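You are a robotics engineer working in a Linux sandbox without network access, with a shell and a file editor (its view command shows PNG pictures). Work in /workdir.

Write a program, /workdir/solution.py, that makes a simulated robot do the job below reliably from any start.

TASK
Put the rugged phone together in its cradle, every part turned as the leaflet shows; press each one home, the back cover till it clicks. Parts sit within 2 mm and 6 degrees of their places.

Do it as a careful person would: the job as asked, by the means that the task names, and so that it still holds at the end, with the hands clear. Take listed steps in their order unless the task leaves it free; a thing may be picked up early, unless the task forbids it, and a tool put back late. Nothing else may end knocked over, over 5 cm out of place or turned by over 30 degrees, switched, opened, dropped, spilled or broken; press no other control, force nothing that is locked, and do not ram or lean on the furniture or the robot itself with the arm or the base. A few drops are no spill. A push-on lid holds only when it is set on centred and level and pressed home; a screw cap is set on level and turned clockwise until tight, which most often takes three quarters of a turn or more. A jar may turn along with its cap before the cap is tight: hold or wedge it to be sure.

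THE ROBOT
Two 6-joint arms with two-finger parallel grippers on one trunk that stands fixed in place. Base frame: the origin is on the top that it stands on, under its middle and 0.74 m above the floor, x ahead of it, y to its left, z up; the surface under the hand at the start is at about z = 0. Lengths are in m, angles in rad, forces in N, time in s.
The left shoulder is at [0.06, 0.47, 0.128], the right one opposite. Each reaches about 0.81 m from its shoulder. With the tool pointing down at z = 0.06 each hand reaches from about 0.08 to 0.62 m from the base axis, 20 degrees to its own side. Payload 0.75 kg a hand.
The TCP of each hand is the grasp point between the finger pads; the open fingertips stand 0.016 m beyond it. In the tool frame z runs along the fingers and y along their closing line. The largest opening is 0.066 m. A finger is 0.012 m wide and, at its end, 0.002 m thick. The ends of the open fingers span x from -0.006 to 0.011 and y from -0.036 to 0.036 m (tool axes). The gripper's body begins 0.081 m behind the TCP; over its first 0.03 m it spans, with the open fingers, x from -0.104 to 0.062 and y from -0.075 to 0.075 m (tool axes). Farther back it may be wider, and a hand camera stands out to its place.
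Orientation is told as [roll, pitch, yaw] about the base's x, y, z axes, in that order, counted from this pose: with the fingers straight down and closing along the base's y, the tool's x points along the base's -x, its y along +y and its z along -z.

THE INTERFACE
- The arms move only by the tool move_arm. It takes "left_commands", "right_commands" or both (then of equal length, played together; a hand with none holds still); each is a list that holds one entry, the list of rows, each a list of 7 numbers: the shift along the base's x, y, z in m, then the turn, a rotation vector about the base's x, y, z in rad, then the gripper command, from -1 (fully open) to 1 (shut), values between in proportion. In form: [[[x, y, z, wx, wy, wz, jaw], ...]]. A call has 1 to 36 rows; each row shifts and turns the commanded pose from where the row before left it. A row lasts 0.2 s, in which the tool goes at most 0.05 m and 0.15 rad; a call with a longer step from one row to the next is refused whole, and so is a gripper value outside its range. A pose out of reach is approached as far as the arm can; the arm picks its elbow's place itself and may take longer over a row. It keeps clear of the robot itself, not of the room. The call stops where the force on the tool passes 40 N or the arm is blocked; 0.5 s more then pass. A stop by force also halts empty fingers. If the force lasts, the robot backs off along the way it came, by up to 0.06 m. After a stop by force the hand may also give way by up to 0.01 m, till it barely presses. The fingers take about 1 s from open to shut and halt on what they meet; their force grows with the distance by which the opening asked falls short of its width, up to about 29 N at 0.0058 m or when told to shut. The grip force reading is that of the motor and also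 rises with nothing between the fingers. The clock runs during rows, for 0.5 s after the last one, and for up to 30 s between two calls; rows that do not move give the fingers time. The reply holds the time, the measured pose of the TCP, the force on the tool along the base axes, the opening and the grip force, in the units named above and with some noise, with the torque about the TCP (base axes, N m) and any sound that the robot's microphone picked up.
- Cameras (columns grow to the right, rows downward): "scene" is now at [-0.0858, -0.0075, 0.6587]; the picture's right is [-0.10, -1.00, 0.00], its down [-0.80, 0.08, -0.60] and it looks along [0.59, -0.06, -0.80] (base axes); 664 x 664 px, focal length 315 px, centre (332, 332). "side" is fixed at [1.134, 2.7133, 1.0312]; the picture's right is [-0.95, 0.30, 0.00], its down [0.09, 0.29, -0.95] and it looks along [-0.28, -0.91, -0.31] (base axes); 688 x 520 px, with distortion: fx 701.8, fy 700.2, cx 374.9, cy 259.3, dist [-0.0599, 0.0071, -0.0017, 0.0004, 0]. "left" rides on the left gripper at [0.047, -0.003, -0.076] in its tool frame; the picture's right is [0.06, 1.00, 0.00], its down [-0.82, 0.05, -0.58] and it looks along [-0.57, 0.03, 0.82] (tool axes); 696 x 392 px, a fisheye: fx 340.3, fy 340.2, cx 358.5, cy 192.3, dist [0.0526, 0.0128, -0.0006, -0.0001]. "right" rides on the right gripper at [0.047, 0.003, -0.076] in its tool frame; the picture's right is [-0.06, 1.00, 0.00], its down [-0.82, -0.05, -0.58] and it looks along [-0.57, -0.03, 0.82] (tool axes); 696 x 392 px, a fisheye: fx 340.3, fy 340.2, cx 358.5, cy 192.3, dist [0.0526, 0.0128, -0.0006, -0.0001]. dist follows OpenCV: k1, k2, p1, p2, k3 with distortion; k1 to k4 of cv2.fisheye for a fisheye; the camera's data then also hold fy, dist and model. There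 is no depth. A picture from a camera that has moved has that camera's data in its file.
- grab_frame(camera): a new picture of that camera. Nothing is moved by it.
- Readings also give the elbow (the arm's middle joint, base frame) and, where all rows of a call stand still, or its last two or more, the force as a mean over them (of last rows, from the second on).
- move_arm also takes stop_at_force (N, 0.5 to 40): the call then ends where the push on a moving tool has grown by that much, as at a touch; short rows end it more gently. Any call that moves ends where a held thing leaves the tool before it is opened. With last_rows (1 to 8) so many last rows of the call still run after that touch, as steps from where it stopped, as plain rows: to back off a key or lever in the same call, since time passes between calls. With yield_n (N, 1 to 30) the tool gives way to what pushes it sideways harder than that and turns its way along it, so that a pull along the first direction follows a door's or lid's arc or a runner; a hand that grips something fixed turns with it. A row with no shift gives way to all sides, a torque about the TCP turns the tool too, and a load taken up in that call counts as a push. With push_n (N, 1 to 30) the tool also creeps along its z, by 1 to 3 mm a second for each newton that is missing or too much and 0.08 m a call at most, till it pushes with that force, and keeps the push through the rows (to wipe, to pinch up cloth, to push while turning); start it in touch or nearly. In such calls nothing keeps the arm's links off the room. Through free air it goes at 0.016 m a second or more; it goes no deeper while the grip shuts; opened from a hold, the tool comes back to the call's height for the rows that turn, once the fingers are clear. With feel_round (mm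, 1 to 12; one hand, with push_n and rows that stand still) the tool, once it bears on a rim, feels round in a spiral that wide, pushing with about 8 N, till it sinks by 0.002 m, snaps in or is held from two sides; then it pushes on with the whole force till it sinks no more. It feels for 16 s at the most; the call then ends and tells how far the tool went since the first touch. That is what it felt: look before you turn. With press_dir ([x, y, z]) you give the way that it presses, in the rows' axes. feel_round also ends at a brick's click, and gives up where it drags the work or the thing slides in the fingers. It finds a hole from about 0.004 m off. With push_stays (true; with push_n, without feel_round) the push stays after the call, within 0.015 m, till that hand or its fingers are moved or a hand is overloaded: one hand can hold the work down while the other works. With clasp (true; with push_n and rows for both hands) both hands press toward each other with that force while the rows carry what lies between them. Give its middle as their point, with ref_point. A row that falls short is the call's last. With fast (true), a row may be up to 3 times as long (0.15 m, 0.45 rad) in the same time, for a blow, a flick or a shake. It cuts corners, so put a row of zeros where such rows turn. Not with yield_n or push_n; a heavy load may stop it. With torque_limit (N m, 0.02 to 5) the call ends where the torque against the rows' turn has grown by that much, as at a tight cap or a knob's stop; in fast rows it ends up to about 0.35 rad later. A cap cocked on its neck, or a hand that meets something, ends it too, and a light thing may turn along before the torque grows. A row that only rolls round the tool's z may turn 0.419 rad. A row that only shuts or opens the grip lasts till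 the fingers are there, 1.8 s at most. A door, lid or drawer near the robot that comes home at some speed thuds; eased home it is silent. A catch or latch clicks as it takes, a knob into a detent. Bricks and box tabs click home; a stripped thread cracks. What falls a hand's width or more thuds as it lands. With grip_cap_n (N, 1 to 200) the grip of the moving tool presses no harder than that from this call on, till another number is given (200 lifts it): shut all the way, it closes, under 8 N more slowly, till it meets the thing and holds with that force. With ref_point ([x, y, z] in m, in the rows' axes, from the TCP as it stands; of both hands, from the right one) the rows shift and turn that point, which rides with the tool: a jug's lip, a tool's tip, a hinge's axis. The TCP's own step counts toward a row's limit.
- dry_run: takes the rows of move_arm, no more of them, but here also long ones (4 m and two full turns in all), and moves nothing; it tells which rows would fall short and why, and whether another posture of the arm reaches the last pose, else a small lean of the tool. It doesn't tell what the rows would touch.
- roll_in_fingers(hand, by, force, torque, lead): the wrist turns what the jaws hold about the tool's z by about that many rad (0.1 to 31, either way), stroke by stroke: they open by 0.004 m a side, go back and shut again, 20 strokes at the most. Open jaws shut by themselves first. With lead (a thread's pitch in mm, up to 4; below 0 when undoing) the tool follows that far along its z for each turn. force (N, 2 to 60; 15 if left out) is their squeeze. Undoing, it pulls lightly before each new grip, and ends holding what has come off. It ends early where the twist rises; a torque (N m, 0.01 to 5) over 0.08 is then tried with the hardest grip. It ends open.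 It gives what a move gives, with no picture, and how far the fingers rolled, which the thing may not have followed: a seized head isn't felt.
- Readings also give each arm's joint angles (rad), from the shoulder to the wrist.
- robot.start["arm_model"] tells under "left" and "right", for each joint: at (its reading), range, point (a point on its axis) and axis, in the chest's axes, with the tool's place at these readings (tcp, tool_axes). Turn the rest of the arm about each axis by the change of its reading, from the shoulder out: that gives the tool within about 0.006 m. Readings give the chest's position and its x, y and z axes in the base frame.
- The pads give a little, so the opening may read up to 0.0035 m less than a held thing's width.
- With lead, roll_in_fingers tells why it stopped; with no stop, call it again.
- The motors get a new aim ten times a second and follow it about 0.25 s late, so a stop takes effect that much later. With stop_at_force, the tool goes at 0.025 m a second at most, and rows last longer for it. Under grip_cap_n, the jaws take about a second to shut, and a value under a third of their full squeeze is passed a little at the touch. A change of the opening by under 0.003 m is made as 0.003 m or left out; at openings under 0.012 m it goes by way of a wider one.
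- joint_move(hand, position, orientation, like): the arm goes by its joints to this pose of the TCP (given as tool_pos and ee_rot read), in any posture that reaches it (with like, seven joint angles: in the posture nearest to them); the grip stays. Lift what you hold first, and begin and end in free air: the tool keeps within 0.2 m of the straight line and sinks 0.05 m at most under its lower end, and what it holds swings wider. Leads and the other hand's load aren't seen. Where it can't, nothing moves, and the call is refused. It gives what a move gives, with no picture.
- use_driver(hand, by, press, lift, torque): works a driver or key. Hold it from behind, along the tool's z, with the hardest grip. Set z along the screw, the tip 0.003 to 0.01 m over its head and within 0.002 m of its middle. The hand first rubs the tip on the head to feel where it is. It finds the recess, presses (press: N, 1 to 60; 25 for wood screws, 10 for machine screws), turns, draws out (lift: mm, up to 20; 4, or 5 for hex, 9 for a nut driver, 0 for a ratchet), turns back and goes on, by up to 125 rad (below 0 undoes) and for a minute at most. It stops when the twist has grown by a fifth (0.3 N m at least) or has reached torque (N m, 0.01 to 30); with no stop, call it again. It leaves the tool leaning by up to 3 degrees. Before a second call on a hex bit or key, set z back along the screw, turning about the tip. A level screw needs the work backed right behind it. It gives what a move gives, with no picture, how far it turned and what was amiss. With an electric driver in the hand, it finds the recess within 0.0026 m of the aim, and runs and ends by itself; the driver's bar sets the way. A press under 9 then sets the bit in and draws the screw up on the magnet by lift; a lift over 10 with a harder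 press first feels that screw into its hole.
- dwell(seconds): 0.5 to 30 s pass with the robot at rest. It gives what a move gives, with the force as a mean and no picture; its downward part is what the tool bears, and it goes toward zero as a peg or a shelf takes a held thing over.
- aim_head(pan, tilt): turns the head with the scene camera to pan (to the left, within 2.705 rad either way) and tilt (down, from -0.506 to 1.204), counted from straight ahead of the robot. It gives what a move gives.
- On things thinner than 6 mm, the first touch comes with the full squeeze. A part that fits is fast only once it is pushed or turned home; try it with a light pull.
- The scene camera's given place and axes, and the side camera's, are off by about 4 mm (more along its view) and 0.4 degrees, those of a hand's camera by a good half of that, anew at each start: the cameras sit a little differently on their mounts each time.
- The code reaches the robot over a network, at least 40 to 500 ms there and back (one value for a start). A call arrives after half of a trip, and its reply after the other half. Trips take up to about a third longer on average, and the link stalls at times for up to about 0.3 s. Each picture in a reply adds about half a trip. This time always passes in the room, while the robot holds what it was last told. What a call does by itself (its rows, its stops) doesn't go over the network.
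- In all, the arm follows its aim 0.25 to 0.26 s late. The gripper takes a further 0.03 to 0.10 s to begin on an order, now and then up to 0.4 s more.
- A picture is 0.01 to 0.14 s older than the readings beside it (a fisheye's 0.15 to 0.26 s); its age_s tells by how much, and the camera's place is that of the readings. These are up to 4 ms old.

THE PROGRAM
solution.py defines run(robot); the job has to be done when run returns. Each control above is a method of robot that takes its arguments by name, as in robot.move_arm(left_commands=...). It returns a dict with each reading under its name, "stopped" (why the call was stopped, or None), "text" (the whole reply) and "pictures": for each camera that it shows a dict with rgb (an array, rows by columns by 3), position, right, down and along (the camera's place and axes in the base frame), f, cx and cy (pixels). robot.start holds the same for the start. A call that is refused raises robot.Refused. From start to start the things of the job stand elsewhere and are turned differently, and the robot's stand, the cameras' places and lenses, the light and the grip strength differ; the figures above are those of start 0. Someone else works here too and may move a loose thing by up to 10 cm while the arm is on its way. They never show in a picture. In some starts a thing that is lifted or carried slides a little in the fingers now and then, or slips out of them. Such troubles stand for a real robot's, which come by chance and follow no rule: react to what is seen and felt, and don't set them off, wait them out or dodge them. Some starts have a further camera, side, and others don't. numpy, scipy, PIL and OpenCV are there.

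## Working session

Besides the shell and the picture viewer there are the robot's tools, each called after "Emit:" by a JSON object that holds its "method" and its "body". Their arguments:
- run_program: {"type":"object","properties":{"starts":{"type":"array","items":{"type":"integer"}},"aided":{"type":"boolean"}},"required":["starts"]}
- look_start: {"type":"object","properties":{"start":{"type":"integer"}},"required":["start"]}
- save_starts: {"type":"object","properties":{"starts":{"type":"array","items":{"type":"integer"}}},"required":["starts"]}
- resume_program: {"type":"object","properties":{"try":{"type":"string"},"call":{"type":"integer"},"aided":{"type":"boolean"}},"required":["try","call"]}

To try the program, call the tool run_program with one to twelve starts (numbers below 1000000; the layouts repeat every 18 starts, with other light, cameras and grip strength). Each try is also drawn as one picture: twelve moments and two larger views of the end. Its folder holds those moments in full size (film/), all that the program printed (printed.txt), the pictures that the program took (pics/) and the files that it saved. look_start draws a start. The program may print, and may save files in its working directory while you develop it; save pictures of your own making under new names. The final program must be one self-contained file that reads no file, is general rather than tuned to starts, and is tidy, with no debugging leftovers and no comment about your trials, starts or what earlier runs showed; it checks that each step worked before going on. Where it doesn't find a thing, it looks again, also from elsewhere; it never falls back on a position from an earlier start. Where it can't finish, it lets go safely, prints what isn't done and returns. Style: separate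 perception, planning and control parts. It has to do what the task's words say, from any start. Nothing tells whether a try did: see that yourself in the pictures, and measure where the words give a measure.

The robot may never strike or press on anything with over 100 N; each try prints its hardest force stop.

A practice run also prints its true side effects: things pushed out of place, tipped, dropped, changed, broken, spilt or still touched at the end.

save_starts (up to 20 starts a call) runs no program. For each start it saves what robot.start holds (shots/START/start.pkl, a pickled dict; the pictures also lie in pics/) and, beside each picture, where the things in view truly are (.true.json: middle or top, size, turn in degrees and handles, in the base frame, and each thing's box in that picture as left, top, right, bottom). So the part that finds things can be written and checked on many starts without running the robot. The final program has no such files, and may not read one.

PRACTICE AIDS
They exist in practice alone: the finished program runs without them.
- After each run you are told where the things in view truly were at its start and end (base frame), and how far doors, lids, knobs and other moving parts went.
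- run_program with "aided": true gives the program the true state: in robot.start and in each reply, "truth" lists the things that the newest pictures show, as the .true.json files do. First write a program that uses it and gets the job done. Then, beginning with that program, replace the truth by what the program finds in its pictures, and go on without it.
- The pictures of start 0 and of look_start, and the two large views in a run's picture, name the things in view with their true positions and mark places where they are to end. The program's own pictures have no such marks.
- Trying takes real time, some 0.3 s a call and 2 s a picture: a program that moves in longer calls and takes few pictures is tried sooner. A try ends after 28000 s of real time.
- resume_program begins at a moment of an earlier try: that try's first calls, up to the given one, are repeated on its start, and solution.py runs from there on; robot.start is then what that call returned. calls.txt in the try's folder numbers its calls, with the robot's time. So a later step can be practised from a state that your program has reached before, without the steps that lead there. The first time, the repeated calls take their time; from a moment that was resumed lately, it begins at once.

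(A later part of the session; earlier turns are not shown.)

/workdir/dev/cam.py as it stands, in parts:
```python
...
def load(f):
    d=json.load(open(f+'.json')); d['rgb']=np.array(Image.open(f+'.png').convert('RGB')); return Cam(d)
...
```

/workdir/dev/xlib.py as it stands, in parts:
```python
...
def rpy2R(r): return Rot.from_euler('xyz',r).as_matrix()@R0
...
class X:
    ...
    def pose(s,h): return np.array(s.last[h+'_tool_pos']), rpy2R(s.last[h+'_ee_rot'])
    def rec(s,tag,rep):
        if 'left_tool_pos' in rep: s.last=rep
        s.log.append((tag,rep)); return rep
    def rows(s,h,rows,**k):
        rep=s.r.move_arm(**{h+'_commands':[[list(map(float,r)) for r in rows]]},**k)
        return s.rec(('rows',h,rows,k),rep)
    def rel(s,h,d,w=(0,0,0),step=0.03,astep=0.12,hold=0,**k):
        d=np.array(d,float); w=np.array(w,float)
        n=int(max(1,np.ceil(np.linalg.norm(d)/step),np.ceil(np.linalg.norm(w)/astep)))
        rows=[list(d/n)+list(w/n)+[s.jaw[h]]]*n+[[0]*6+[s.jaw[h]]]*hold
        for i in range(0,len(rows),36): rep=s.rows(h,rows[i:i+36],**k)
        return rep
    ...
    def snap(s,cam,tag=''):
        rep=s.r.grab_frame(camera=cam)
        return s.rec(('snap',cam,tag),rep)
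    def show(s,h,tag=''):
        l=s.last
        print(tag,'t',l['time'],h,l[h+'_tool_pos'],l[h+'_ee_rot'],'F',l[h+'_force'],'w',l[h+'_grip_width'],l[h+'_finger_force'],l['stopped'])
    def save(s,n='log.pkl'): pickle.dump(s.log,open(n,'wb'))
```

```bash
cd /workdir/dev; cat > kin.py <<'EOF'
import numpy as np
from scipy.spatial.transform import Rotation as Rot
J=[0,1,3,4,5,6]
def rot(w):
    t=np.linalg.norm(w)
    if t<1e-12: return np.eye(3)
    k=w/t; K=np.array([[0,-k[2],k[1]],[k[2],0,-k[0]],[-k[1],k[0],0]])
    return np.eye(3)+np.sin(t)*K+(1-np.cos(t))*K@K
class Kin:
    def __init__(s,start,h):
        m=start['arm_model'][h]; s.at=np.array(m['at'])[J]; s.pt=np.array(m['point'])[J]+start['chest position']; s.ax=np.array(m['axis'])[J]
        s.ax/=np.linalg.norm(s.ax,axis=1)[:,None]
        s.tcp=np.array(m['tcp'])+start['chest position']; u,_,v=np.linalg.svd(np.array(m['tool_axes']).T); s.R=u@v
    def fk(s,q,jac=False):
        R=np.eye(3); t=np.zeros(3); A=[];Pt=[]
        for i in range(6):
            A.append(R@s.ax[i]); Pt.append(R@s.pt[i]+t)
            Q=rot(s.ax[i]*(q[i]-s.at[i])); t=t+R@(s.pt[i]-Q@s.pt[i]); R=R@Q
        p=R@s.tcp+t
        if jac: A=np.array(A); return p,R@s.R,np.vstack([np.cross(A,p-np.array(Pt)).T,A.T])
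        return p,R@s.R
    def ik(s,p,R,q):
        q=np.array(q,float)
        for _ in range(20):
            p0,R0,Jm=s.fk(q,True); e=np.r_[p-p0,Rot.from_matrix(R@R0.T).as_rotvec()]
            q+=np.linalg.solve(Jm.T@Jm+1e-6*np.eye(6),Jm.T@e)
            if abs(e).max()<1e-7: break
        return q
EOF
cat > an3b.py <<'EOF'
from kin import *
from xlib import *
np.set_printoptions(suppress=True,linewidth=200)
S=pickle.load(open('../shots/0/start.pkl','rb')); K=Kin(S,'left')
L=pickle.load(open('../runs/005_start0/log.pkl','rb'))
p=np.array(S['left_tool_pos']); R=rpy2R(S['left_ee_rot']); i=0
for tag,r in L:
    if tag[0]!='rows' or tag[1]!='left': continue
    for d in tag[2]: p=p+d[:3]; R=rot(np.array(d[3:6]))@R
    q=np.array(r['left_joint angles'])[J]; qc=K.ik(p,R,q); qm=K.ik(np.array(r['left_tool_pos']),rpy2R(r['left_ee_rot']),q)
    if i==1: q0=qm
    i+=1
    if 2<=i<100 or i>205:print(np.round(p*1000,1),'cmd',np.round((qc-q0)*1000).astype(int),'q',np.round((qm-q0)*1000).astype(int),'diff',np.round((qc-qm)*1000).astype(int),r['left_force'],r['left_ft_torque'][:2])
EOF
python3 an3b.py | sed 's/  */ /g'
```

```text
[310.6 56.5 69.8] cmd [ -1 15 -23 2 14 -2] q [0 0 0 0 0 0] diff [ -1 15 -23 2 14 -2] [-1.6, 2.1, 0.9] [-0.01, -0.03]
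[310.6 56.5 70.8] cmd [ -1 14 -24 2 16 -2] q [ 1 2 -2 -1 7 2] diff [ -1 12 -23 3 9 -4] [-1.2, 1.6, -0.4] [-0.05, -0.02]
[310.6 56.5 71.8] cmd [ -1 13 -26 2 19 -2] q [ 0 1 0 -1 7 2] diff [ -1 12 -26 3 12 -4] [-0.7, 0.1, 0.0] [-0.03, -0.06]
[310.6 56.5 72.8] cmd [ -1 12 -28 2 22 -2] q [ 1 1 0 -1 11 1] diff [ -1 11 -28 4 11 -3] [-1.0, 2.9, -0.7] [-0.04, -0.05]
[310.6 56.5 73.8] cmd [ -1 11 -29 2 25 -2] q [ 0 2 -3 -1 15 0] diff [ -1 8 -27 3 9 -3] [0.1, 0.3, -0.2] [-0.02, -0.03]
[310.6 56.5 74.8] cmd [ -1 10 -31 2 27 -2] q [ 1 1 -1 -2 13 1] diff [ -1 9 -30 4 14 -4] [-1.2, 0.9, -0.2] [-0.02, -0.08]
[310.6 56.5 75.8] cmd [ -1 9 -33 2 30 -2] q [ 0 2 -6 -1 22 0] diff [ -1 7 -27 3 8 -2] [-1.7, 2.0, -1.2] [-0.04, -0.02]
[310.6 56.5 76.8] cmd [ -1 8 -35 2 33 -2] q [ 0 1 -6 -1 23 0] diff [ -1 6 -29 3 10 -2] [-2.0, 1.7, -1.5] [-0.05, 0.0]
[310.6 56.5 77.8] cmd [ -1 7 -36 2 36 -2] q [ 0 1 -6 -1 23 0] diff [ -1 6 -30 3 12 -2] [-1.5, 1.5, -0.8] [-0.02, -0.03]
[310.6 56.5 78.8] cmd [ -1 6 -38 2 39 -2] q [ 0 2 -10 0 29 0] diff [ -1 4 -29 2 10 -2] [-1.0, 1.7, -1.3] [-0.01, -0.05]
[310.6 56.5 79.8] cmd [ -1 5 -40 2 41 -2] q [ 0 2 -16 0 34 0] diff [ -1 2 -24 2 7 -2] [-1.1, 1.7, -1.3] [-0.04, -0.04]
[310.6 56.5 80.8] cmd [ -1 4 -42 2 44 -2] q [ 0 1 -15 0 35 0] diff [ -1 2 -27 2 10 -2] [-0.8, 1.5, -1.5] [-0.03, -0.07]
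[310.6 56.5 81.8] cmd [ -1 3 -44 2 47 -2] q [ 0 2 -16 0 35 0] diff [ -1 1 -28 2 11 -2] [-0.7, 1.9, -1.0] [-0.02, -0.03]
[310.6 56.5 80.8] cmd [ -1 4 -42 2 44 -2] q [ 0 2 -17 0 37 0] diff [ -1 2 -25 2 8 -2] [-0.4, 1.5, -0.8] [-0.05, -0.07]
[310.6 56.5 79.8] cmd [ -1 5 -40 2 41 -2] q [ 0 2 -18 -1 35 0] diff [ -1 3 -22 3 7 -2] [1.2, -0.9, -0.1] [0.08, -0.01]
[310.6 56.5 78.8] cmd [ -1 6 -38 2 39 -2] q [ 1 1 -17 -1 32 1] diff [ -1 5 -21 4 7 -3] [-0.2, 0.7, 0.1] [0.04, 0.03]
[310.6 56.5 77.8] cmd [ -1 7 -36 2 36 -2] q [ 1 1 -18 -1 32 1] diff [ -1 6 -19 4 3 -3] [0.4, 0.9, -0.5] [0.06, 0.03]
[310.6 56.5 76.8] cmd [ -1 8 -35 2 33 -2] q [ 1 1 -16 0 26 2] diff [ -1 7 -18 3 7 -4] [0.7, 0.1, -0.1] [0.04, 0.02]
[310.6 56.5 75.8] cmd [ -1 9 -33 2 30 -2] q [ 0 1 -17 0 24 2] diff [ -1 8 -16 3 6 -4] [0.3, -0.9, 0.9] [0.04, 0.0]
[310.6 56.5 74.8] cmd [ -1 10 -31 2 27 -2] q [ 1 1 -17 0 20 1] diff [ -1 8 -14 3 7 -3] [1.2, -2.1, 1.4] [0.03, 0.02]
[310.6 56.5 73.8] cmd [ -1 11 -29 2 25 -2] q [ 1 2 -12 -1 17 2] diff [ -2 9 -17 4 8 -4] [0.9, -1.7, 0.9] [0.02, 0.0]
[310.6 56.5 72.8] cmd [ -1 12 -28 2 22 -2] q [ 1 1 -11 -1 16 2] diff [ -2 10 -17 4 6 -4] [-0.3, -0.8, 1.4] [0.04, 0.0]
[310.6 56.5 71.8] cmd [ -1 13 -26 2 19 -2] q [ 1 2 -12 0 14 1] diff [ -1 11 -14 3 5 -3] [0.5, -1.5, 0.5] [0.01, 0.02]
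[310.6 56.5 70.8] cmd [ -1 14 -24 2 16 -2] q [ 0 2 -9 -1 9 1] diff [ -1 12 -15 3 7 -3] [0.1, -1.3, 0.7] [0.07, -0.04]
[310.6 56.5 69.8] cmd [ -1 15 -23 2 14 -2] q [ 0 1 -7 0 6 1] diff [ -1 14 -15 2 7 -3] [0.7, -1.6, 1.0] [0.04, 0.04]
[310.6 56.5 68.8] cmd [ -1 16 -21 2 11 -2] q [ 0 1 -5 1 3 1] diff [ -1 15 -16 1 8 -3] [0.8, -1.1, 1.6] [0.01, 0.04]
[310.6 56.5 67.8] cmd [ -1 17 -19 2 8 -2] q [ 1 2 -4 -1 -1 2] diff [ -1 15 -16 3 9 -4] [0.2, -0.4, 0.9] [0.04, 0.04]
[310.6 56.5 66.8] cmd [ -1 18 -18 2 5 -2] q [ 1 2 0 -1 -5 2] diff [ -1 16 -18 3 11 -4] [-0.4, -1.1, 1.2] [0.04, 0.01]
[310.6 56.5 65.8] cmd [ -1 19 -16 2 3 -2] q [ 1 5 0 -1 -7 2] diff [ -1 15 -16 3 10 -4] [-0.4, -0.1, 0.5] [0.01, 0.0]
[310.6 56.5 64.8] cmd [ -1 21 -15 2 0 -2] q [ 1 5 3 -1 -10 2] diff [ -1 16 -17 3 10 -4] [-0.2, -0.1, 1.0] [0.03, 0.02]
[310.6 56.5 63.8] cmd [ -1 22 -13 2 -3 -2] q [ 1 7 4 -1 -13 2] diff [ -1 15 -17 3 11 -4] [-1.0, 0.0, 0.5] [0.05, 0.02]
[310.6 56.5 62.8] cmd [ -1 23 -11 2 -6 -2] q [ 1 6 5 -1 -14 2] diff [ -2 16 -16 3 9 -5] [0.0, -0.1, 0.8] [0.06, 0.0]
[310.6 56.5 61.8] cmd [ -1 24 -10 2 -8 -2] q [ 1 6 10 -1 -19 2] diff [ -1 18 -19 3 11 -4] [0.0, -1.5, 2.1] [0.02, 0.02]
[310.6 56.5 62.8] cmd [ -1 23 -11 2 -6 -2] q [ 1 8 8 0 -16 2] diff [ -1 15 -19 2 10 -4] [0.6, 0.2, 1.0] [-0.03, 0.0]
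[310.6 56.5 63.8] cmd [ -1 22 -13 2 -3 -2] q [ 1 7 10 0 -17 2] diff [ -1 15 -23 2 14 -4] [0.1, -0.4, 0.2] [-0.04, -0.04]
[310.6 56.5 64.8] cmd [ -1 21 -15 2 0 -2] q [ 1 8 10 0 -13 1] diff [ -1 13 -24 3 13 -3] [-0.3, 0.2, -0.6] [0.0, -0.06]
[310.6 56.5 65.8] cmd [ -1 19 -16 2 3 -2] q [ 1 8 9 -1 -9 2] diff [ -1 12 -25 3 12 -5] [-1.2, 1.4, 0.1] [-0.02, -0.04]
[310.6 56.5 66.8] cmd [ -1 18 -18 2 5 -2] q [ 1 9 7 0 -5 1] diff [ -1 9 -24 3 11 -3] [-0.5, 0.3, 0.1] [-0.05, -0.06]
[310.6 56.5 67.8] cmd [ -1 17 -19 2 8 -2] q [ 1 9 6 -1 0 2] diff [ -1 9 -25 3 8 -4] [-1.5, 3.3, -1.2] [-0.03, -0.02]
[310.6 56.5 68.8] cmd [ -1 16 -21 2 11 -2] q [ 1 9 5 -1 0 2] diff [ -1 7 -26 3 10 -4] [-1.0, 0.9, -0.5] [-0.03, 0.0]
[310.6 56.5 69.8] cmd [ -1 15 -23 2 14 -2] q [0 9 4 0 4 1] diff [ -1 6 -27 2 10 -3] [-1.1, 1.6, -1.0] [0.0, -0.01]
[310.6 56.5 70.8] cmd [ -1 14 -24 2 16 -2] q [0 8 5 1 6 0] diff [ -1 6 -30 1 10 -2] [-1.5, 2.1, -1.6] [-0.05, 0.01]
[310.6 56.5 71.8] cmd [ -1 13 -26 2 19 -2] q [ 1 8 1 -1 9 1] diff [ -1 5 -28 3 10 -3] [-1.5, 2.5, -1.9] [-0.02, 0.02]
[310.6 56.5 72.8] cmd [ -1 12 -28 2 22 -2] q [ 1 8 -1 -1 12 1] diff [ -1 4 -26 3 10 -3] [-0.9, 2.0, -0.5] [-0.08, -0.01]
[310.6 56.5 73.8] cmd [ -1 11 -29 2 25 -2] q [ 0 9 -3 0 16 0] diff [ -1 2 -26 2 9 -2] [-1.2, 2.1, -2.2] [-0.03, -0.01]
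[310.6 56.5 74.8] cmd [ -1 10 -31 2 27 -2] q [ 0 8 -4 0 16 0] diff [ -1 2 -28 2 11 -2] [-0.4, 1.7, -1.1] [-0.02, -0.03]
[310.6 56.5 75.8] cmd [ -1 9 -33 2 30 -2] q [ 0 7 -2 1 18 1] diff [ -1 2 -31 2 12 -3] [-0.5, 1.6, -1.0] [-0.02, -0.01]
[310.6 56.5 74.8] cmd [ -1 10 -31 2 27 -2] q [ 0 7 -4 1 19 1] diff [ -1 3 -27 2 8 -3] [0.5, 0.0, -1.5] [0.0, 0.02]
[310.6 56.5 73.8] cmd [ -1 11 -29 2 25 -2] q [ 1 7 -5 -1 18 2] diff [ -1 4 -25 3 7 -4] [-0.5, 0.8, 0.3] [0.03, -0.01]
[310.6 56.5 72.8] cmd [ -1 12 -28 2 22 -2] q [ 0 7 -4 0 16 0] diff [ -1 5 -23 2 6 -2] [-0.2, 0.5, -0.7] [0.04, 0.04]
[310.6 56.5 71.8] cmd [ -1 13 -26 2 19 -2] q [ 0 7 -4 2 12 0] diff [ 0 6 -22 1 7 -3] [0.7, -1.0, 0.0] [0.03, 0.04]
[310.6 56.5 70.8] cmd [ -1 14 -24 2 16 -2] q [ 1 7 -4 0 7 2] diff [ -1 7 -21 3 9 -4] [0.6, -1.0, -0.6] [0.05, 0.06]
[310.6 56.5 69.8] cmd [ -1 15 -23 2 14 -2] q [ 1 7 -3 0 7 2] diff [ -1 8 -19 3 7 -4] [0.9, -0.6, 0.7] [0.05, 0.03]
[311.6 56.5 69.8] cmd [ -2 17 -26 2 15 -4] q [ 1 7 -3 0 7 2] diff [ -3 10 -22 3 8 -6] [-0.5, 0.0, 0.6] [0.02, 0.02]
[312.6 56.5 69.8] cmd [ -4 19 -29 2 16 -6] q [ 1 7 -4 0 7 2] diff [ -5 12 -25 3 9 -7] [-0.9, 3.2, 0.0] [-0.06, -0.01]
[313.6 56.5 69.8] cmd [ -6 20 -32 2 17 -7] q [ 1 7 -3 0 7 2] diff [ -6 14 -28 3 10 -9] [-1.9, 3.3, -0.5] [-0.06, 0.0]
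[314.6 56.5 69.8] cmd [ -8 22 -35 2 19 -9] q [-3 7 -5 0 8 -2] diff [ -4 15 -30 3 11 -7] [-0.8, 2.8, -1.2] [0.06, 0.03]
[315.6 56.5 69.8] cmd [ -9 24 -38 2 20 -11] q [-4 8 -5 0 8 -2] diff [ -6 16 -32 3 12 -9] [-1.8, 3.1, -0.8] [0.0, -0.02]
[316.6 56.5 69.8] cmd [-11 26 -41 2 21 -13] q [-6 8 -7 0 9 -4] diff [ -5 18 -34 3 12 -8] [-2.9, 4.1, -0.4] [-0.01, 0.0]
[317.6 56.5 69.8] cmd [-13 28 -44 2 22 -14] q [ -7 11 -13 1 10 -7] diff [ -6 17 -31 2 12 -7] [-1.8, 3.8, -0.1] [-0.03, 0.0]
[318.6 56.5 69.8] cmd [-14 29 -47 2 24 -16] q [ -9 13 -17 1 13 -9] diff [ -5 16 -30 2 11 -7] [-2.5, 4.1, 0.2] [-0.01, -0.01]
[319.6 56.5 69.8] cmd [-16 31 -50 2 25 -18] q [-11 14 -20 1 14 -11] diff [ -5 17 -30 2 11 -7] [-2.2, 3.9, 0.3] [0.01, -0.04]
[320.6 56.5 69.8] cmd [-18 33 -53 2 26 -20] q [-13 17 -23 1 15 -13] diff [ -5 16 -30 2 12 -6] [-2.6, 3.9, 0.0] [-0.04, -0.03]
[321.6 56.5 69.8] cmd [-20 35 -56 2 28 -21] q [-13 17 -24 1 15 -13] diff [ -6 18 -33 2 13 -8] [-2.0, 3.1, -0.8] [-0.03, -0.04]
[322.6 56.5 69.8] cmd [-21 37 -60 2 29 -23] q [-15 21 -31 1 19 -15] diff [ -6 16 -29 2 10 -8] [-2.6, 4.0, -0.5] [-0.05, -0.02]
[321.6 56.5 69.8] cmd [-20 35 -56 2 28 -21] q [-15 21 -32 1 19 -15] diff [ -5 14 -25 2 8 -6] [-0.4, 0.9, 0.3] [0.03, 0.01]
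[320.6 56.5 69.8] cmd [-18 33 -53 2 26 -20] q [-15 21 -32 1 19 -15] diff [ -3 12 -21 2 7 -4] [-0.4, 1.8, -0.4] [0.04, -0.01]
[319.6 56.5 69.8] cmd [-16 31 -50 2 25 -18] q [-15 20 -30 0 16 -15] diff [ -1 11 -20 2 9 -3] [1.3, -2.3, 0.7] [0.02, 0.02]
[318.6 56.5 69.8] cmd [-14 29 -47 2 24 -16] q [-15 21 -30 0 15 -15] diff [ 0 9 -17 2 9 -1] [1.1, -2.0, 0.7] [0.04, 0.08]
[317.6 56.5 69.8] cmd [-13 28 -44 2 22 -14] q [-15 21 -29 0 15 -15] diff [ 2 7 -15 2 8 0] [1.5, -2.1, 0.6] [0.04, 0.01]
[316.6 56.5 69.8] cmd [-11 26 -41 2 21 -13] q [-14 20 -27 -1 14 -14] diff [ 3 6 -14 3 7 1] [1.6, -2.5, 0.5] [0.02, -0.02]
[315.6 56.5 69.8] cmd [ -9 24 -38 2 20 -11] q [-13 20 -27 1 15 -14] diff [ 3 4 -11 2 5 3] [1.2, -1.0, 0.3] [0.04, 0.02]
[314.6 56.5 69.8] cmd [ -8 22 -35 2 19 -9] q [-12 20 -25 0 15 -13] diff [ 5 2 -10 2 4 4] [1.9, -2.7, 0.5] [-0.01, 0.02]
[313.6 56.5 69.8] cmd [ -6 20 -32 2 17 -7] q [ -9 20 -16 -1 10 -10] diff [ 3 0 -16 3 7 2] [2.2, -2.9, 0.2] [0.05, 0.03]
[312.6 56.5 69.8] cmd [ -4 19 -29 2 16 -6] q [ -8 20 -15 -1 10 -8] diff [ 4 -2 -13 3 6 3] [1.8, -3.2, -0.6] [0.01, -0.01]
[311.6 56.5 69.8] cmd [ -2 17 -26 2 15 -4] q [ -6 20 -12 1 8 -8] diff [ 4 -3 -14 1 7 4] [2.3, -3.3, 0.3] [0.04, 0.03]
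[310.6 56.5 69.8] cmd [ -1 15 -23 2 14 -2] q [ -4 20 -10 0 7 -5] diff [ 3 -5 -13 2 7 3] [2.6, -3.8, 0.8] [0.04, 0.05]
[309.6 56.5 69.8] cmd [ 1 13 -20 2 12 0] q [-2 20 -7 -1 5 -3] diff [ 3 -6 -13 3 7 2] [2.4, -3.8, 0.0] [0.02, 0.04]
[308.6 56.5 69.8] cmd [ 3 12 -17 2 11 1] q [ 0 20 -3 -1 4 0] diff [ 3 -8 -13 3 7 2] [2.5, -3.8, -0.1] [0.04, 0.01]
[307.6 56.5 69.8] cmd [ 5 10 -14 2 10 3] q [ 3 18 3 -1 0 2] diff [ 2 -8 -17 3 10 1] [2.3, -3.9, -0.5] [0.05, 0.01]
[306.6 56.5 69.8] cmd [ 7 8 -11 2 9 5] q [ 3 17 4 -1 0 2] diff [ 4 -9 -15 3 9 3] [3.2, -4.0, -0.7] [0.05, -0.01]
[305.6 56.5 69.8] cmd [ 8 6 -8 2 8 7] q [ 5 15 5 -1 0 4] diff [ 3 -8 -13 3 7 2] [2.7, -4.1, 0.3] [-0.01, 0.03]
[304.6 56.5 69.8] cmd [10 5 -5 2 6 8] q [ 7 13 8 -1 -1 6] diff [ 3 -9 -13 3 7 2] [1.9, -4.0, -0.2] [0.05, 0.03]
[303.6 56.5 69.8] cmd [12 3 -2 2 5 10] q [10 11 10 -1 0 9] diff [ 2 -8 -12 3 5 1] [1.8, -4.2, -0.3] [0.04, 0.01]
[302.6 56.5 69.8] cmd [14 1 1 2 4 12] q [10 11 10 -1 0 9] diff [ 4 -9 -9 3 4 3] [3.1, -3.8, -0.5] [0.01, 0.0]
[303.6 56.5 69.8] cmd [12 3 -2 2 5 10] q [11 10 15 -1 -5 10] diff [ 1 -7 -18 3 10 1] [2.3, -3.0, -0.3] [0.06, 0.03]
[304.6 56.5 69.8] cmd [10 5 -5 2 6 8] q [10 11 13 0 -1 9] diff [ 0 -6 -19 2 7 -1] [1.1, -2.0, -1.2] [-0.03, -0.04]
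[305.6 56.5 69.8] cmd [ 8 6 -8 2 8 7] q [10 10 15 0 -1 9] diff [ -2 -3 -23 2 9 -3] [0.4, -1.7, -2.0] [-0.05, -0.01]
[306.6 56.5 69.8] cmd [ 7 8 -11 2 9 5] q [10 10 14 0 0 9] diff [ -4 -2 -25 2 9 -4] [-0.2, 0.1, -1.4] [0.01, -0.01]
[307.6 56.5 69.8] cmd [ 5 10 -14 2 10 3] q [10 9 14 0 0 9] diff [ -5 1 -28 2 10 -6] [-1.6, 0.9, -0.9] [-0.02, -0.02]
[308.6 56.5 69.8] cmd [ 3 12 -17 2 11 1] q [ 7 10 12 0 2 7] diff [ -4 2 -29 2 9 -6] [-1.4, 1.6, -1.6] [-0.03, -0.02]
[309.6 56.5 69.8] cmd [ 1 13 -20 2 12 0] q [ 7 8 13 -1 -1 7] diff [ -5 5 -33 3 13 -7] [-2.1, 1.2, -0.6] [-0.06, -0.02]
[310.6 56.5 69.8] cmd [ -1 15 -23 2 14 -2] q [ 5 8 12 -1 0 5] diff [ -6 7 -34 3 13 -7] [-0.5, 0.5, -0.6] [-0.03, -0.04]
[311.6 56.5 69.8] cmd [ -2 17 -26 2 15 -4] q [4 9 7 1 4 2] diff [ -6 8 -32 1 11 -6] [-1.2, 1.1, -0.8] [0.0, 0.01]
[312.6 56.5 69.8] cmd [ -4 19 -29 2 16 -6] q [3 8 6 0 2 4] diff [ -7 11 -35 3 14 -10] [-0.8, 2.3, -0.7] [-0.04, 0.01]
[313.6 56.5 69.8] cmd [ -6 20 -32 2 17 -7] q [-2 7 2 1 5 -1] diff [ -4 13 -34 2 13 -6] [-2.7, 2.8, -1.3] [-0.05, -0.02]
[314.6 56.5 69.8] cmd [ -8 22 -35 2 19 -9] q [-2 8 2 1 5 -1] diff [ -6 15 -36 2 13 -8] [-1.7, 1.8, -0.7] [-0.04, -0.02]
[315.6 56.5 69.8] cmd [ -9 24 -38 2 20 -11] q [-6 8 -1 0 6 -5] diff [ -3 16 -37 2 14 -6] [-2.4, 2.3, 0.7] [-0.04, 0.0]
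[310.6 56.5 69.8] cmd [ 5 10 -14 -11 2 7] q [ 9 6 11 -22 -13 16] diff [ -5 4 -25 11 16 -9] [0.6, -0.4, -1.1] [-0.04, -0.05]
[310.6 56.5 69.8] cmd [ 3 12 -17 -7 6 4] q [ 9 9 8 -12 -7 15] diff [ -6 3 -25 5 13 -11] [-0.2, -1.2, -0.3] [-0.05, -0.06]
[310.6 56.5 69.8] cmd [ 1 13 -20 -2 10 1] q [ 10 8 9 -14 -8 16] diff [ -8 6 -29 12 18 -15] [0.4, 0.7, 0.1] [-0.01, -0.04]
[310.6 56.5 69.8] cmd [ -1 15 -23 2 14 -2] q [ 7 8 6 -5 2 11] diff [ -8 7 -29 7 12 -13] [-0.4, 2.4, -0.9] [-0.02, 0.0]
[310.6 56.5 69.8] cmd [ -1 15 -23 2 14 3] q [ 7 8 5 -5 3 10] diff [ -7 7 -28 7 11 -8] [-1.3, 1.8, -1.0] [-0.01, -0.02]
[310.6 56.5 69.8] cmd [ -1 15 -23 2 14 8] q [ 6 7 6 -4 1 9] diff [ -7 8 -29 6 13 -2] [-0.6, 0.8, -1.0] [0.02, 0.03]
[310.6 56.5 69.8] cmd [ -1 15 -23 2 14 13] q [ 6 8 4 -4 2 9] diff [ -7 7 -27 6 12 3] [0.5, 0.2, -1.0] [0.05, -0.01]
[310.6 56.5 69.8] cmd [ -1 15 -23 2 14 18] q [ 6 7 6 -5 -2 19] diff [ -7 8 -29 7 15 -1] [-0.2, 0.1, 0.4] [0.05, 0.02]
[310.6 56.5 69.8] cmd [ -1 15 -23 2 13 23] q [ 6 7 6 -5 -2 19] diff [ -7 8 -29 7 15 4] [0.0, 0.3, -0.2] [0.05, 0.07]
[310.6 56.5 69.8] cmd [ -1 15 -23 2 13 28] q [ 6 8 4 -4 -1 27] diff [ -6 7 -27 6 15 1] [1.1, -1.2, -0.2] [0.07, 0.01]
[310.6 56.5 69.8] cmd [ -1 15 -23 2 13 23] q [ 6 8 4 -4 -2 29] diff [ -6 7 -27 6 15 -6] [0.5, -1.7, 0.1] [0.06, 0.02]
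[310.6 56.5 69.8] cmd [ -1 15 -23 2 14 18] q [ 5 6 6 -4 -6 28] diff [ -6 9 -29 6 20 -10] [0.6, -1.8, -0.7] [0.03, 0.04]
[310.6 56.5 69.8] cmd [ -1 15 -23 2 14 13] q [ 5 7 6 -1 3 19] diff [ -6 8 -28 3 11 -6] [-2.0, 3.1, -0.3] [0.0, -0.04]
[310.6 56.5 69.8] cmd [ -1 15 -23 2 14 8] q [ 6 6 6 -2 1 12] diff [ -6 9 -29 4 13 -5] [0.0, 1.7, 1.2] [0.04, 0.02]
[310.6 56.5 69.8] cmd [ -1 15 -23 2 14 3] q [ 5 7 5 -2 1 10] diff [ -6 8 -27 4 12 -7] [-1.5, 0.8, -1.2] [-0.01, -0.06]
[310.6 56.5 69.8] cmd [ -1 15 -23 2 14 -2] q [ 5 7 5 -1 1 3] diff [ -6 9 -27 4 13 -5] [0.6, -0.4, -0.6] [0.06, 0.03]
[310.6 56.5 69.8] cmd [ 0 15 -23 2 14 -7] q [ 5 7 5 -1 1 3] diff [ -6 9 -27 4 13 -10] [0.2, 0.2, -0.6] [0.06, 0.02]
[310.6 56.5 69.8] cmd [ 0 15 -23 2 14 -12] q [ 5 6 5 -2 -3 -6] diff [ -6 9 -28 4 17 -6] [0.2, -2.2, 0.4] [0.01, 0.0]
[310.6 56.5 69.8] cmd [ 0 15 -23 2 14 -17] q [ 5 6 6 -2 -3 -7] diff [ -5 9 -28 4 17 -11] [1.1, -2.0, 0.3] [0.09, 0.01]
[310.6 56.5 69.8] cmd [ 0 15 -23 2 14 -22] q [ 5 6 5 -3 1 -11] diff [ -5 9 -28 5 13 -11] [0.2, 0.9, -0.1] [-0.08, -0.03]
[310.6 56.5 69.8] cmd [ 0 15 -23 2 14 -27] q [ 5 6 6 -3 -3 -18] diff [ -5 9 -29 5 17 -9] [1.0, -1.8, 0.0] [0.05, 0.02]
[310.6 56.5 69.8] cmd [ 0 15 -23 2 14 -32] q [ 5 6 6 -3 -3 -18] diff [ -5 9 -29 5 17 -14] [1.0, -1.7, 0.0] [0.07, 0.02]
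[310.6 56.5 69.8] cmd [ 0 15 -23 2 14 -27] q [ 5 6 6 -3 -3 -18] diff [ -5 9 -29 5 17 -9] [0.7, -0.7, 0.0] [0.06, 0.02]
[310.6 56.5 69.8] cmd [ 0 15 -23 2 14 -22] q [ 5 6 6 -3 -3 -18] diff [ -5 10 -29 5 17 -4] [1.4, -0.5, 0.1] [0.02, 0.04]
[310.6 56.5 69.8] cmd [ 0 15 -23 2 14 -17] q [ 4 6 7 -3 -8 -19] diff [ -5 9 -30 5 22 2] [2.4, -2.9, 0.8] [0.06, 0.04]
[310.6 56.5 69.8] cmd [ 0 15 -23 2 14 -12] q [ 4 5 7 -3 -9 -19] diff [ -5 10 -30 5 22 7] [0.6, -1.2, -0.3] [0.03, 0.02]
[310.6 56.5 69.8] cmd [ 0 15 -23 2 14 -7] q [ 4 5 7 -1 3 -11] diff [ -4 10 -30 3 11 4] [-1.9, 1.9, 0.5] [-0.04, -0.05]
[310.6 56.5 69.8] cmd [ -1 15 -23 2 14 -2] q [ 4 6 6 -1 3 -10] diff [ -4 10 -29 3 10 8] [-1.1, 2.5, -0.7] [0.01, -0.01]
```

```bash
cd /workdir
cat > dev/ctl.py <<'EOF'
class Ctl:
    def __init__(s,x,h):
        s.x=x; s.h=h; s.K=Kin(x.r.start,h); s.d=np.array([4.3,12,8,2,2,4])/1000; s.e=np.zeros(6)
    def q(s):
        p,R=s.x.pose(s.h); return s.K.ik(p,R,np.array(s.x.last[s.h+'_joint angles'])[J])
    def go(s,p,R,step=0.025,astep=0.12,hold=0,jaw=None,**k):
        if jaw is not None: s.x.jaw[s.h]=jaw
        q=s.q(); p0,Ra=s.K.fk(q); w=Rot.from_matrix(R@Ra.T).as_rotvec(); p=np.array(p)
        n=int(max(1,np.ceil(np.linalg.norm(p-p0)/step),np.ceil(np.linalg.norm(w)/astep)))
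        pc,Rc=s.K.fk(q+s.e); rows=[]; qa=q.copy(); qd=q; e0=s.e.copy()
        for i in range(1,n+1):
            qd=s.K.ik(p0+(p-p0)*i/n,rot(w*i/n)@Ra,qd)
            mv=abs(qd-qa)>0.0004
            s.e=np.where(mv,np.sign(qd-qa)*s.d,s.e); qa=np.where(mv,qd,qa)
            p1,R1=s.K.fk(qa+s.e)
            rows.append(list(p1-pc)+list(Rot.from_matrix(R1@Rc.T).as_rotvec())+[s.x.jaw[s.h]]); pc,Rc=p1,R1
        rows+=[[0]*6+[s.x.jaw[s.h]]]*hold
        for i in range(0,len(rows),36): rep=s.x.rows(s.h,rows[i:i+36],**k)
        q1=s.q(); qc=qa+s.e
        s.e=np.where(abs(q1-q)>0.0025,s.e,np.clip(qc-q1,-s.d,s.d))
        s.info=(np.round((qa-q)*1000,1),np.round((q1-q)*1000,1),np.round(e0*1000))
        return rep
EOF
cat > dev/e4.py <<'EOF'
def run(robot):
    x=X(robot); np.set_printoptions(suppress=True,linewidth=200)
    rng=np.random.default_rng(1)
    T={t['name']:t for t in robot.start['truth']}; c=np.array(T['phone frame']['centre'])*[1,1,0]
    try:
        x.rel('right',[-0.03,-0.22,0.05])
        for h,sg in (('left',1),('right',-1)):
            C=Ctl(x,h)
            C.go(c+(-0.06,sg*0.28,0.13),rpy2R((0,0,0)),hold=1)
            for jaw in (-1,-0.5,0,0.5,0.8,1,-1):
                x.jaw[h]=jaw; x.rel(h,[0,0,0],hold=6); x.snap(h,('finger',jaw))
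            for dx,dy,z,yaw in [(-0.04,0.15,0.16,0),(0.0,0.22,0.08,-1.5),(0.13,0.22,0.08,-2.0),(0.12,0.15,0.07,-2.1),(0.11,0.08,0.07,-2.4),(0.02,0.15,0.06,-1.5),(-0.05,0.16,0.06,-1.0),(-0.07,0.08,0.06,-0.5),(-0.05,0.0,0.06,0),(-0.03,0.07,0.06,0),(0.02,0.07,0.06,0),(0.0,0.0,0.06,0),(0.0,0.0,0.07,1.5),(0.0,0.0,0.15,0),(-0.08,0.05,0.2,0)]:
                if (h,dy)==('right',0.08) and dx>0.1: yaw=-2.0
                C.go(c+(dx,sg*dy,z),rpy2R((0,0,sg*yaw)),hold=2); print(h,np.round((x.pose(h)[0]-c-(dx,sg*dy,z))*1000,1),x.last['stopped']); x.snap(h,'cal')
            C.go(c+(0,sg*0.06,0.06),rpy2R((0,0,0)),hold=1)
            for k in range(6):
                p=c+(0,sg*0.06,0.06)+rng.uniform(-0.003,0.003,3)
                for it in range(3):
                    C.go(p,rpy2R((0,0,0)),hold=1); print(h,k,it,np.round((x.pose(h)[0]-p)*1000,1),*C.info)
            C.go(c+(-0.03,sg*0.33,0.22),rpy2R((0,0,0)))
    finally:
        x.save()
EOF
cat dev/xlib.py dev/kin.py dev/ctl.py dev/e4.py > solution.py
```

```text
(no output)
```

Emit:
{"method": "run_program", "body": {"starts": [0,6], "aided": true}}

```text
start 0: the program ran to its end; ended at 182 s after 131 calls; force stops 0; side effects: none; picture: runs/006_start0/film.png
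truly, at the start (base frame, m): phone main board middle [0.43, 0.185, 0.02], turned -82.0 degrees; earpiece middle [0.295, 0.245, 0.021], turned -15.0 degrees; earphone socket middle [0.27, -0.14, 0.021], turned -76.0 degrees; loudspeaker middle [0.34, -0.13, 0.021], turned -20.0 degrees; coin motor middle [0.43, -0.075, 0.021], turned -90.0 degrees; rugged battery middle [0.44, -0.005, 0.021], turned -85.0 degrees; shield can middle [0.455, 0.115, 0.02], turned -100.0 degrees; card reader middle [0.43, 0.065, 0.02], turned -78.0 degrees; storage module middle [0.45, 0.245, 0.02], turned -10.0 degrees; main camera middle [0.33, 0.17, 0.022], turned -75.0 degrees; wide camera middle [0.37, 0.235, 0.022], turned -102.0 degrees; front camera middle [0.265, 0.18, 0.021], turned -70.0 degrees; charging board middle [0.435, -0.135, 0.021], turned -100.0 degrees; back cover middle [0.332, -0.258, 0.02], turned -179.0 degrees; phone frame middle [0.31, 0.02, 0.014], turned -90.0 degrees; phone work board middle [0.355, 0.02, 0.009], turned -90.0 degrees
truly, at the end (base frame, m): phone main board middle [0.43, 0.185, 0.02], turned -82.0 degrees; earpiece middle [0.295, 0.245, 0.021], turned -15.0 degrees; earphone socket middle [0.27, -0.14, 0.021], turned -76.0 degrees; loudspeaker middle [0.34, -0.13, 0.021], turned -20.0 degrees; rugged battery middle [0.44, -0.005, 0.021], turned -85.0 degrees; shield can middle [0.455, 0.115, 0.02], turned -100.0 degrees; card reader middle [0.43, 0.065, 0.02], turned -78.0 degrees; storage module middle [0.45, 0.245, 0.02], turned -10.0 degrees; main camera middle [0.33, 0.17, 0.022], turned -75.0 degrees; wide camera middle [0.37, 0.235, 0.022], turned -102.0 degrees; front camera middle [0.265, 0.18, 0.021], turned -70.0 degrees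; charging board middle [0.435, -0.135, 0.021], turned -100.0 degrees; back cover middle [0.332, -0.258, 0.02], turned -179.0 degrees; yellow small plug middle [0.256, 0.401, 0.009], turned 90.0 degrees; blue flat plug middle [0.263, 0.439, 0.009], turned 90.0 degrees; yellow lead middle [0.397, 0.401, 0.007]
   0.9 -2.9] None
right [ 1.3 -1.1  6.1] None
right [-1.2  0.5  2.2] None
right [-1.1 -0.9 -3.6] None
right [ 2.2 -1.7 -2.2] None
right [-0.7  1.6  1.9] None
right [-0.2 -0.9 -0.6] None
right [ 1.4  0.7 -1.5] None
right [ 0.4  2.5 12.9] None
right [ -1.1   0.5 -13. ] None
right [2.7 0.3 2.3] None
right 0 0 [-0.  -0.6 -0.4] [  0.    5.2 -12.1  -5.2   7.5   3.3] [ 0.3  4.3 -9.3 -8.1  6.2  2.7] [-4. 12.  8.  2. -2. -4.]
right 0 1 [ 0.1 -0.4 -0.4] [-0.6  0.8 -2.8  2.9  1.3  0.6] [-0.4 -0.4  0.7  1.1 -2.  -0.7] [-4. 12. -8. -2.  2.  4.]
right 0 2 [-1.   0.7  0.2] [ 0.   1.2 -3.5  1.8  3.3  1.3] [-0.9  1.4 -4.6 10.3  4.1  3. ] [-4. 12. -8.  2.  2.  4.]
right 1 0 [ 1.7 -0.2  0.4] [ 1.3  3.1 -9.6 -8.5  6.4 -1.2] [ -0.2   7.4 -18.4 -12.9  14.3   0.6] [-3. 12. -8.  2.  2.  4.]
right 1 1 [ 0.4 -0.8 -1.2] [ 1.5 -4.3  8.8  4.4 -7.9 -1.8] [-0.3 -2.8 10.4  5.2 -8.2 -3.8] [ 4. 12. -8. -2.  2. -4.]
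right 1 2 [1.  0.4 0.6] [ 1.8 -1.5 -1.6 -0.8  0.   2.1] [ 0.4 -4.8  2.  -0.7 -8.   0.6] [  4. -12.   8.   2.  -2.  -4.]
right 2 0 [-2.4 -0.4  0.4] [ -4.2  17.7 -19.4   0.    9.8  -4.2] [  0.4  14.8 -15.5  -2.7  13.1  -0.8] [  4. -12.  -8.  -2.  -2.   4.]
right 2 1 [-0.3  0.7  0.2] [-4.7  2.9 -3.8  2.6 -3.4 -3.4] [-4.3  1.8 -2.5  4.8 -7.1 -6.7] [-4. 12. -8. -2.  2. -4.]
right 2 2 [ 0.6  0.2 -0.3] [ 0.   1.1 -1.4 -2.1  3.7  3.3] [-2.6  4.5 -6.   1.5  7.1 -2. ] [-4. 12. -8.  2. -2. -4.]
right 3 0 [ 0.7 -1.3 -1.2] [  6.  -23.6  30.7  -3.6  -9.2   9. ] [  6.1 -25.   37.5 -10.6 -14.9  17.3] [-4. 12. -8. -2.  2.  4.]
right 3 1 [-0.6  0.5  0.1] [ 0.   1.4 -6.7  7.   5.7 -8.3] [ -0.    3.3 -10.3  10.7   9.4  -4.2] [  4. -12.   8.  -2.  -2.   4.]
right 3 2 [-0.7  0.4 -0.6] [ 0.  -1.9  3.6 -3.6 -3.7 -4.1] [ 0.  -1.2  4.6  0.1 -5.5 -9. ] [ 4. 12. -8.  2.  2. -4.]
right 4 0 [-0.8  0.8  1.4] [-2.9  3.3 -0.6 -3.8 -2.5  2.2] [-0.8 -0.3  0.8 -3.4 -4.8 -2.8] [  4. -12.   8.  -2.  -2.  -4.]
right 4 1 [ 0.3 -0.7  0.1] [-2.1  3.5 -1.4  0.   2.3  5. ] [-0.6  7.2 -7.9 -7.4 12.8  8.6] [-4. 12. -8. -2. -2.  4.]
right 4 2 [ 0.3  0.1 -0.8] [ -1.5  -3.7   6.5   7.1 -10.5  -3.6] [-3.  -0.9  4.6  9.8 -9.9 -0.9] [-4. 12. -8. -2.  2.  4.]
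right 5 0 [ 0.6 -1.1  0.9] [  1.8   7.  -21.3  -2.7  12.7  -2.4] [  0.2   0.1 -12.4  -4.2   5.3   0.4] [ -4. -12.   8.   2.  -2.  -4.]
right 5 1 [0.6 0.4 0.3] [ 1.6  6.9 -8.9  1.5  7.4 -2.8] [  1.6   8.3 -12.3  -0.3   8.5  -0.3] [ 4. 12. -8. -2.  2. -4.]
right 5 2 [-0.4  0.6 -0.3] [ 0.  -1.4  3.5  1.8 -1.1 -2.5] [ -0.7  -0.2   2.4   7.   -1.8 -11.8] [ 4. 12. -8.  2.  2. -4.]

start 6: the program ran to its end; ended at 158 s after 131 calls; force stops 0; side effects: none; picture: runs/006_start6/film.png
truly, at the start (base frame, m): phone main board middle [0.38, 0.135, 0.02], turned -82.0 degrees; earpiece middle [0.245, 0.195, 0.021], turned -15.0 degrees; earphone socket middle [0.22, -0.19, 0.021], turned -76.0 degrees; loudspeaker middle [0.29, -0.18, 0.021], turned -20.0 degrees; coin motor middle [0.38, -0.125, 0.021], turned -90.0 degrees; rugged battery middle [0.39, -0.055, 0.021], turned -85.0 degrees; shield can middle [0.405, 0.065, 0.02], turned -100.0 degrees; card reader middle [0.38, 0.015, 0.02], turned -78.0 degrees; storage module middle [0.4, 0.195, 0.02], turned -10.0 degrees; main camera middle [0.28, 0.12, 0.022], turned -75.0 degrees; wide camera middle [0.32, 0.185, 0.022], turned -102.0 degrees; front camera middle [0.215, 0.13, 0.021], turned -70.0 degrees; charging board middle [0.385, -0.185, 0.021], turned -100.0 degrees; back cover middle [0.327, -0.265, 0.02], turned -9.0 degrees; phone frame middle [0.26, -0.03, 0.014], turned -90.0 degrees; phone work board middle [0.305, -0.03, 0.009], turned -90.0 degrees
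truly, at the end (base frame, m): phone main board middle [0.38, 0.135, 0.02], turned -82.0 degrees; earpiece middle [0.245, 0.195, 0.021], turned -15.0 degrees; earphone socket middle [0.22, -0.19, 0.021], turned -76.0 degrees; loudspeaker middle [0.29, -0.18, 0.021], turned -20.0 degrees; coin motor middle [0.38, -0.125, 0.021], turned -90.0 degrees; rugged battery middle [0.39, -0.055, 0.021], turned -85.0 degrees; shield can middle [0.405, 0.065, 0.02], turned -100.0 degrees; card reader middle [0.38, 0.015, 0.02], turned -78.0 degrees; storage module middle [0.4, 0.195, 0.02], turned -10.0 degrees; main camera middle [0.28, 0.12, 0.022], turned -75.0 degrees; wide camera middle [0.32, 0.185, 0.022], turned -102.0 degrees; front camera middle [0.215, 0.13, 0.021], turned -70.0 degrees; charging board middle [0.385, -0.185, 0.021], turned -100.0 degrees; back cover middle [0.327, -0.265, 0.02], turned -9.0 degrees; yellow small plug middle [0.206, 0.351, 0.009], turned 90.0 degrees; blue flat plug middle [0.213, 0.389, 0.009], turned 90.0 degrees
right [-2.  -0.9  3.3] None
right [ 1.2 -0.4  1.5] None
right [ 1.8  0.4 -1.8] None
right [-0.9  0.7 -3.8] None
right [ 3.  -2.3  2.5] None
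right [-0.2 -0.4 -1.3] None
right [-3.   3.5 -1.8] None
right [ 2.4 -1.4  1.5] None
right [-1.2  3.2  0.6] None
right [ 2.7 -1.  -1.2] None
right 0 0 [-0.2  0.   0.4] [  0.5   8.8 -19.4  -5.   12.8   0. ] [ -0.4   9.6 -22.1  -1.6  17.5  -2.7] [-4. 12.  8.  2. -2. -4.]
right 0 1 [ 1.1  0.3 -0.3] [ 1.  -0.8  2.8 -3.4 -4.7  2.4] [ 0.3  1.1  0.8 -6.3 -6.1  3. ] [ 4. 12. -8. -2.  2. -4.]
right 0 2 [-0.6  0.2  0.2] [ 0.6 -1.9  2.   2.9  1.4 -0.6] [ 3.9 -0.9 -0.4 -1.1  5.3  1.3] [  4. -12.   8.  -2.  -2.   4.]
right 1 0 [-0.8  2.   0.7] [-2.7  1.2 -6.3  4.   2.5 -1.5] [ -0.4   3.3 -12.3   7.5   4.6  -5.7] [  4. -12.   8.   2.   2.  -4.]
right 1 1 [ 0.2 -0.9 -0.8] [-2.3 -2.2  6.  -3.5 -2.2  4.2] [-5.  -2.3  9.2 -0.6 -3.8  2.3] [-4. 12. -8.  2.  2. -4.]
right 1 2 [ 1.3 -0.3  2.2] [ 2.7  0.  -3.2 -2.9  1.6  1.9] [-1.  -3.5 -5.5 -1.4  5.   2.6] [ -4. -12.   8.  -2.  -2.   4.]
right 2 0 [-1.4 -0.  -1.6] [-3.1 16.8 -8.8 -1.5 -5.4 -7.5] [  0.9  17.6  -3.9  -4.5 -10.2  -7.2] [  4. -12.  -8.  -2.   2.   4.]
right 2 1 [-0.3  0.9  0.7] [-4.  -0.8 -4.8  3.   4.8  0. ] [-2.5  0.2 -8.7  3.   7.8  1.2] [-4. 12. -8. -2. -2. -4.]
right 2 2 [ 0.2 -1.2 -0.6] [-1.5 -0.9  3.9  0.  -3.  -1.5] [-3.7 -4.  11.2  1.  -8.9 -1.2] [ -4. -12.  -8.   2.   2.  -4.]
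right 3 0 [ 2.2 -0.1 -0.2] [  7.  -15.1  12.1  -1.    4.8   4.5] [  1.5 -11.3   6.9   0.9   7.1   1.1] [ -4. -12.   8.   1.  -2.  -4.]
right 3 1 [-0.9 -0.6  0.7] [ 5.5 -3.8  5.2 -2.  -2.3  3.4] [ 8.2 -6.4  6.8 -5.5  0.4  4.5] [  4. -12.   8.  -2.   2.   4.]
right 3 2 [-0.1  2.   0.5] [-2.7  2.6 -1.6  3.5 -2.7 -1.2] [-1.6  4.1 -5.6  6.6 -5.5 -1.4] [  4. -12.   8.  -2.  -2.   4.]
right 4 0 [-1.5 -0.6  0.2] [-4.3  2.8  5.1 -3.1 -2.5 -3. ] [-0.4 -0.1  8.9 -6.6 -1.9  0.5] [-4. 12. -8.  2. -2. -4.]
right 4 1 [ 1.   0.8 -0. ] [-3.9  2.8 -3.9  3.5 -0.7 -3.5] [-7.2  6.4 -9.5  8.5  1.4 -3.9] [-4. 12.  8. -2. -2. -4.]
right 4 2 [ 1.1 -1.7 -0.1] [ 3.3 -3.6  5.6 -5.  -2.1  0.4] [ 0.6 -5.3  8.7 -8.5 -1.8  1.3] [-4. 12. -8.  2. -2. -4.]
right 5 0 [-0.8  1.2  0.2] [  2.7   9.2 -21.6   3.5  10.7  -0.8] [  4.1  10.1 -23.7   7.   10.2  -0.9] [  4. -12.   8.  -2.  -2.   3.]
right 5 1 [-1.4 -2.3 -1.1] [-1.4 -0.9  2.1 -3.5  0.5  0. ] [ 0.4 -3.5 10.4 -7.1  1.  -1.5] [ 4. 12. -8.  2.  2. -4.]
right 5 2 [ 0.9  2.1 -0.2] [-1.9  2.7 -8.3  3.6 -0.5  1.6] [  0.6   7.1 -14.7  -1.2  -3.2  11.1] [ -4. -12.   8.  -2.   1.  -2.]
```

```bash
cd /workdir
cat > dev/e5.py <<'EOF'
def run(robot):
    x=X(robot); np.set_printoptions(suppress=True,linewidth=200)
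    h='left'; K=Kin(robot.start,h)
    out=[]
    try:
        x.rel('right',[-0.03,-0.22,0.05])
        p=np.array([0.31,0.07,0.07])
        r=x.rec('jm',robot.joint_move(hand=h,position=list(p),orientation=[0,0,0])); x.show(h)
        q0=K.ik(p,R0,np.array(r['left_joint angles'])[J]); qc=q0.copy()
        def step(dq,n,tag):
            nonlocal qc
            pa,Ra=K.fk(qc); qc=qc+np.array(dq)/1000; pb,Rb=K.fk(qc)
            row=list((pb-pa)/n)+list(Rot.from_matrix(Rb@Ra.T).as_rotvec()/n)+[-1]
            r=x.rows(h,[row]*n+[[0]*6+[-1]]*3)
            q=K.ik(*x.pose(h),qc); out.append((tag,(qc-q0)*1000,(q-q0)*1000,r['left_mean force'],r['left_ft_torque']))
        step([0]*6,1,'z')
        for k in range(6): step([0,0,0,0,0,0.05*(-1)**k],1,'tiny')
        for j,a in ((4,3),(3,3),(5,4),(0,3),(2,5),(1,6)):
            for sg in [1]*4+[-1]*8+[1]*4: step(np.eye(6)[j]*a*sg,1,'j%d'%j)
        for j,a in ((1,20),(2,14),(0,8)):
            for n in (1,6):
                for sg in (0.5,-1,1,-1,1,-0.5): step(np.eye(6)[j]*a*sg,n,'J%d n%d'%(j,n))
    finally:
        pickle.dump(out,open('out.pkl','wb')); x.save()
EOF
cat dev/xlib.py dev/kin.py dev/e5.py > solution.py
```

```text
(no output)
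```

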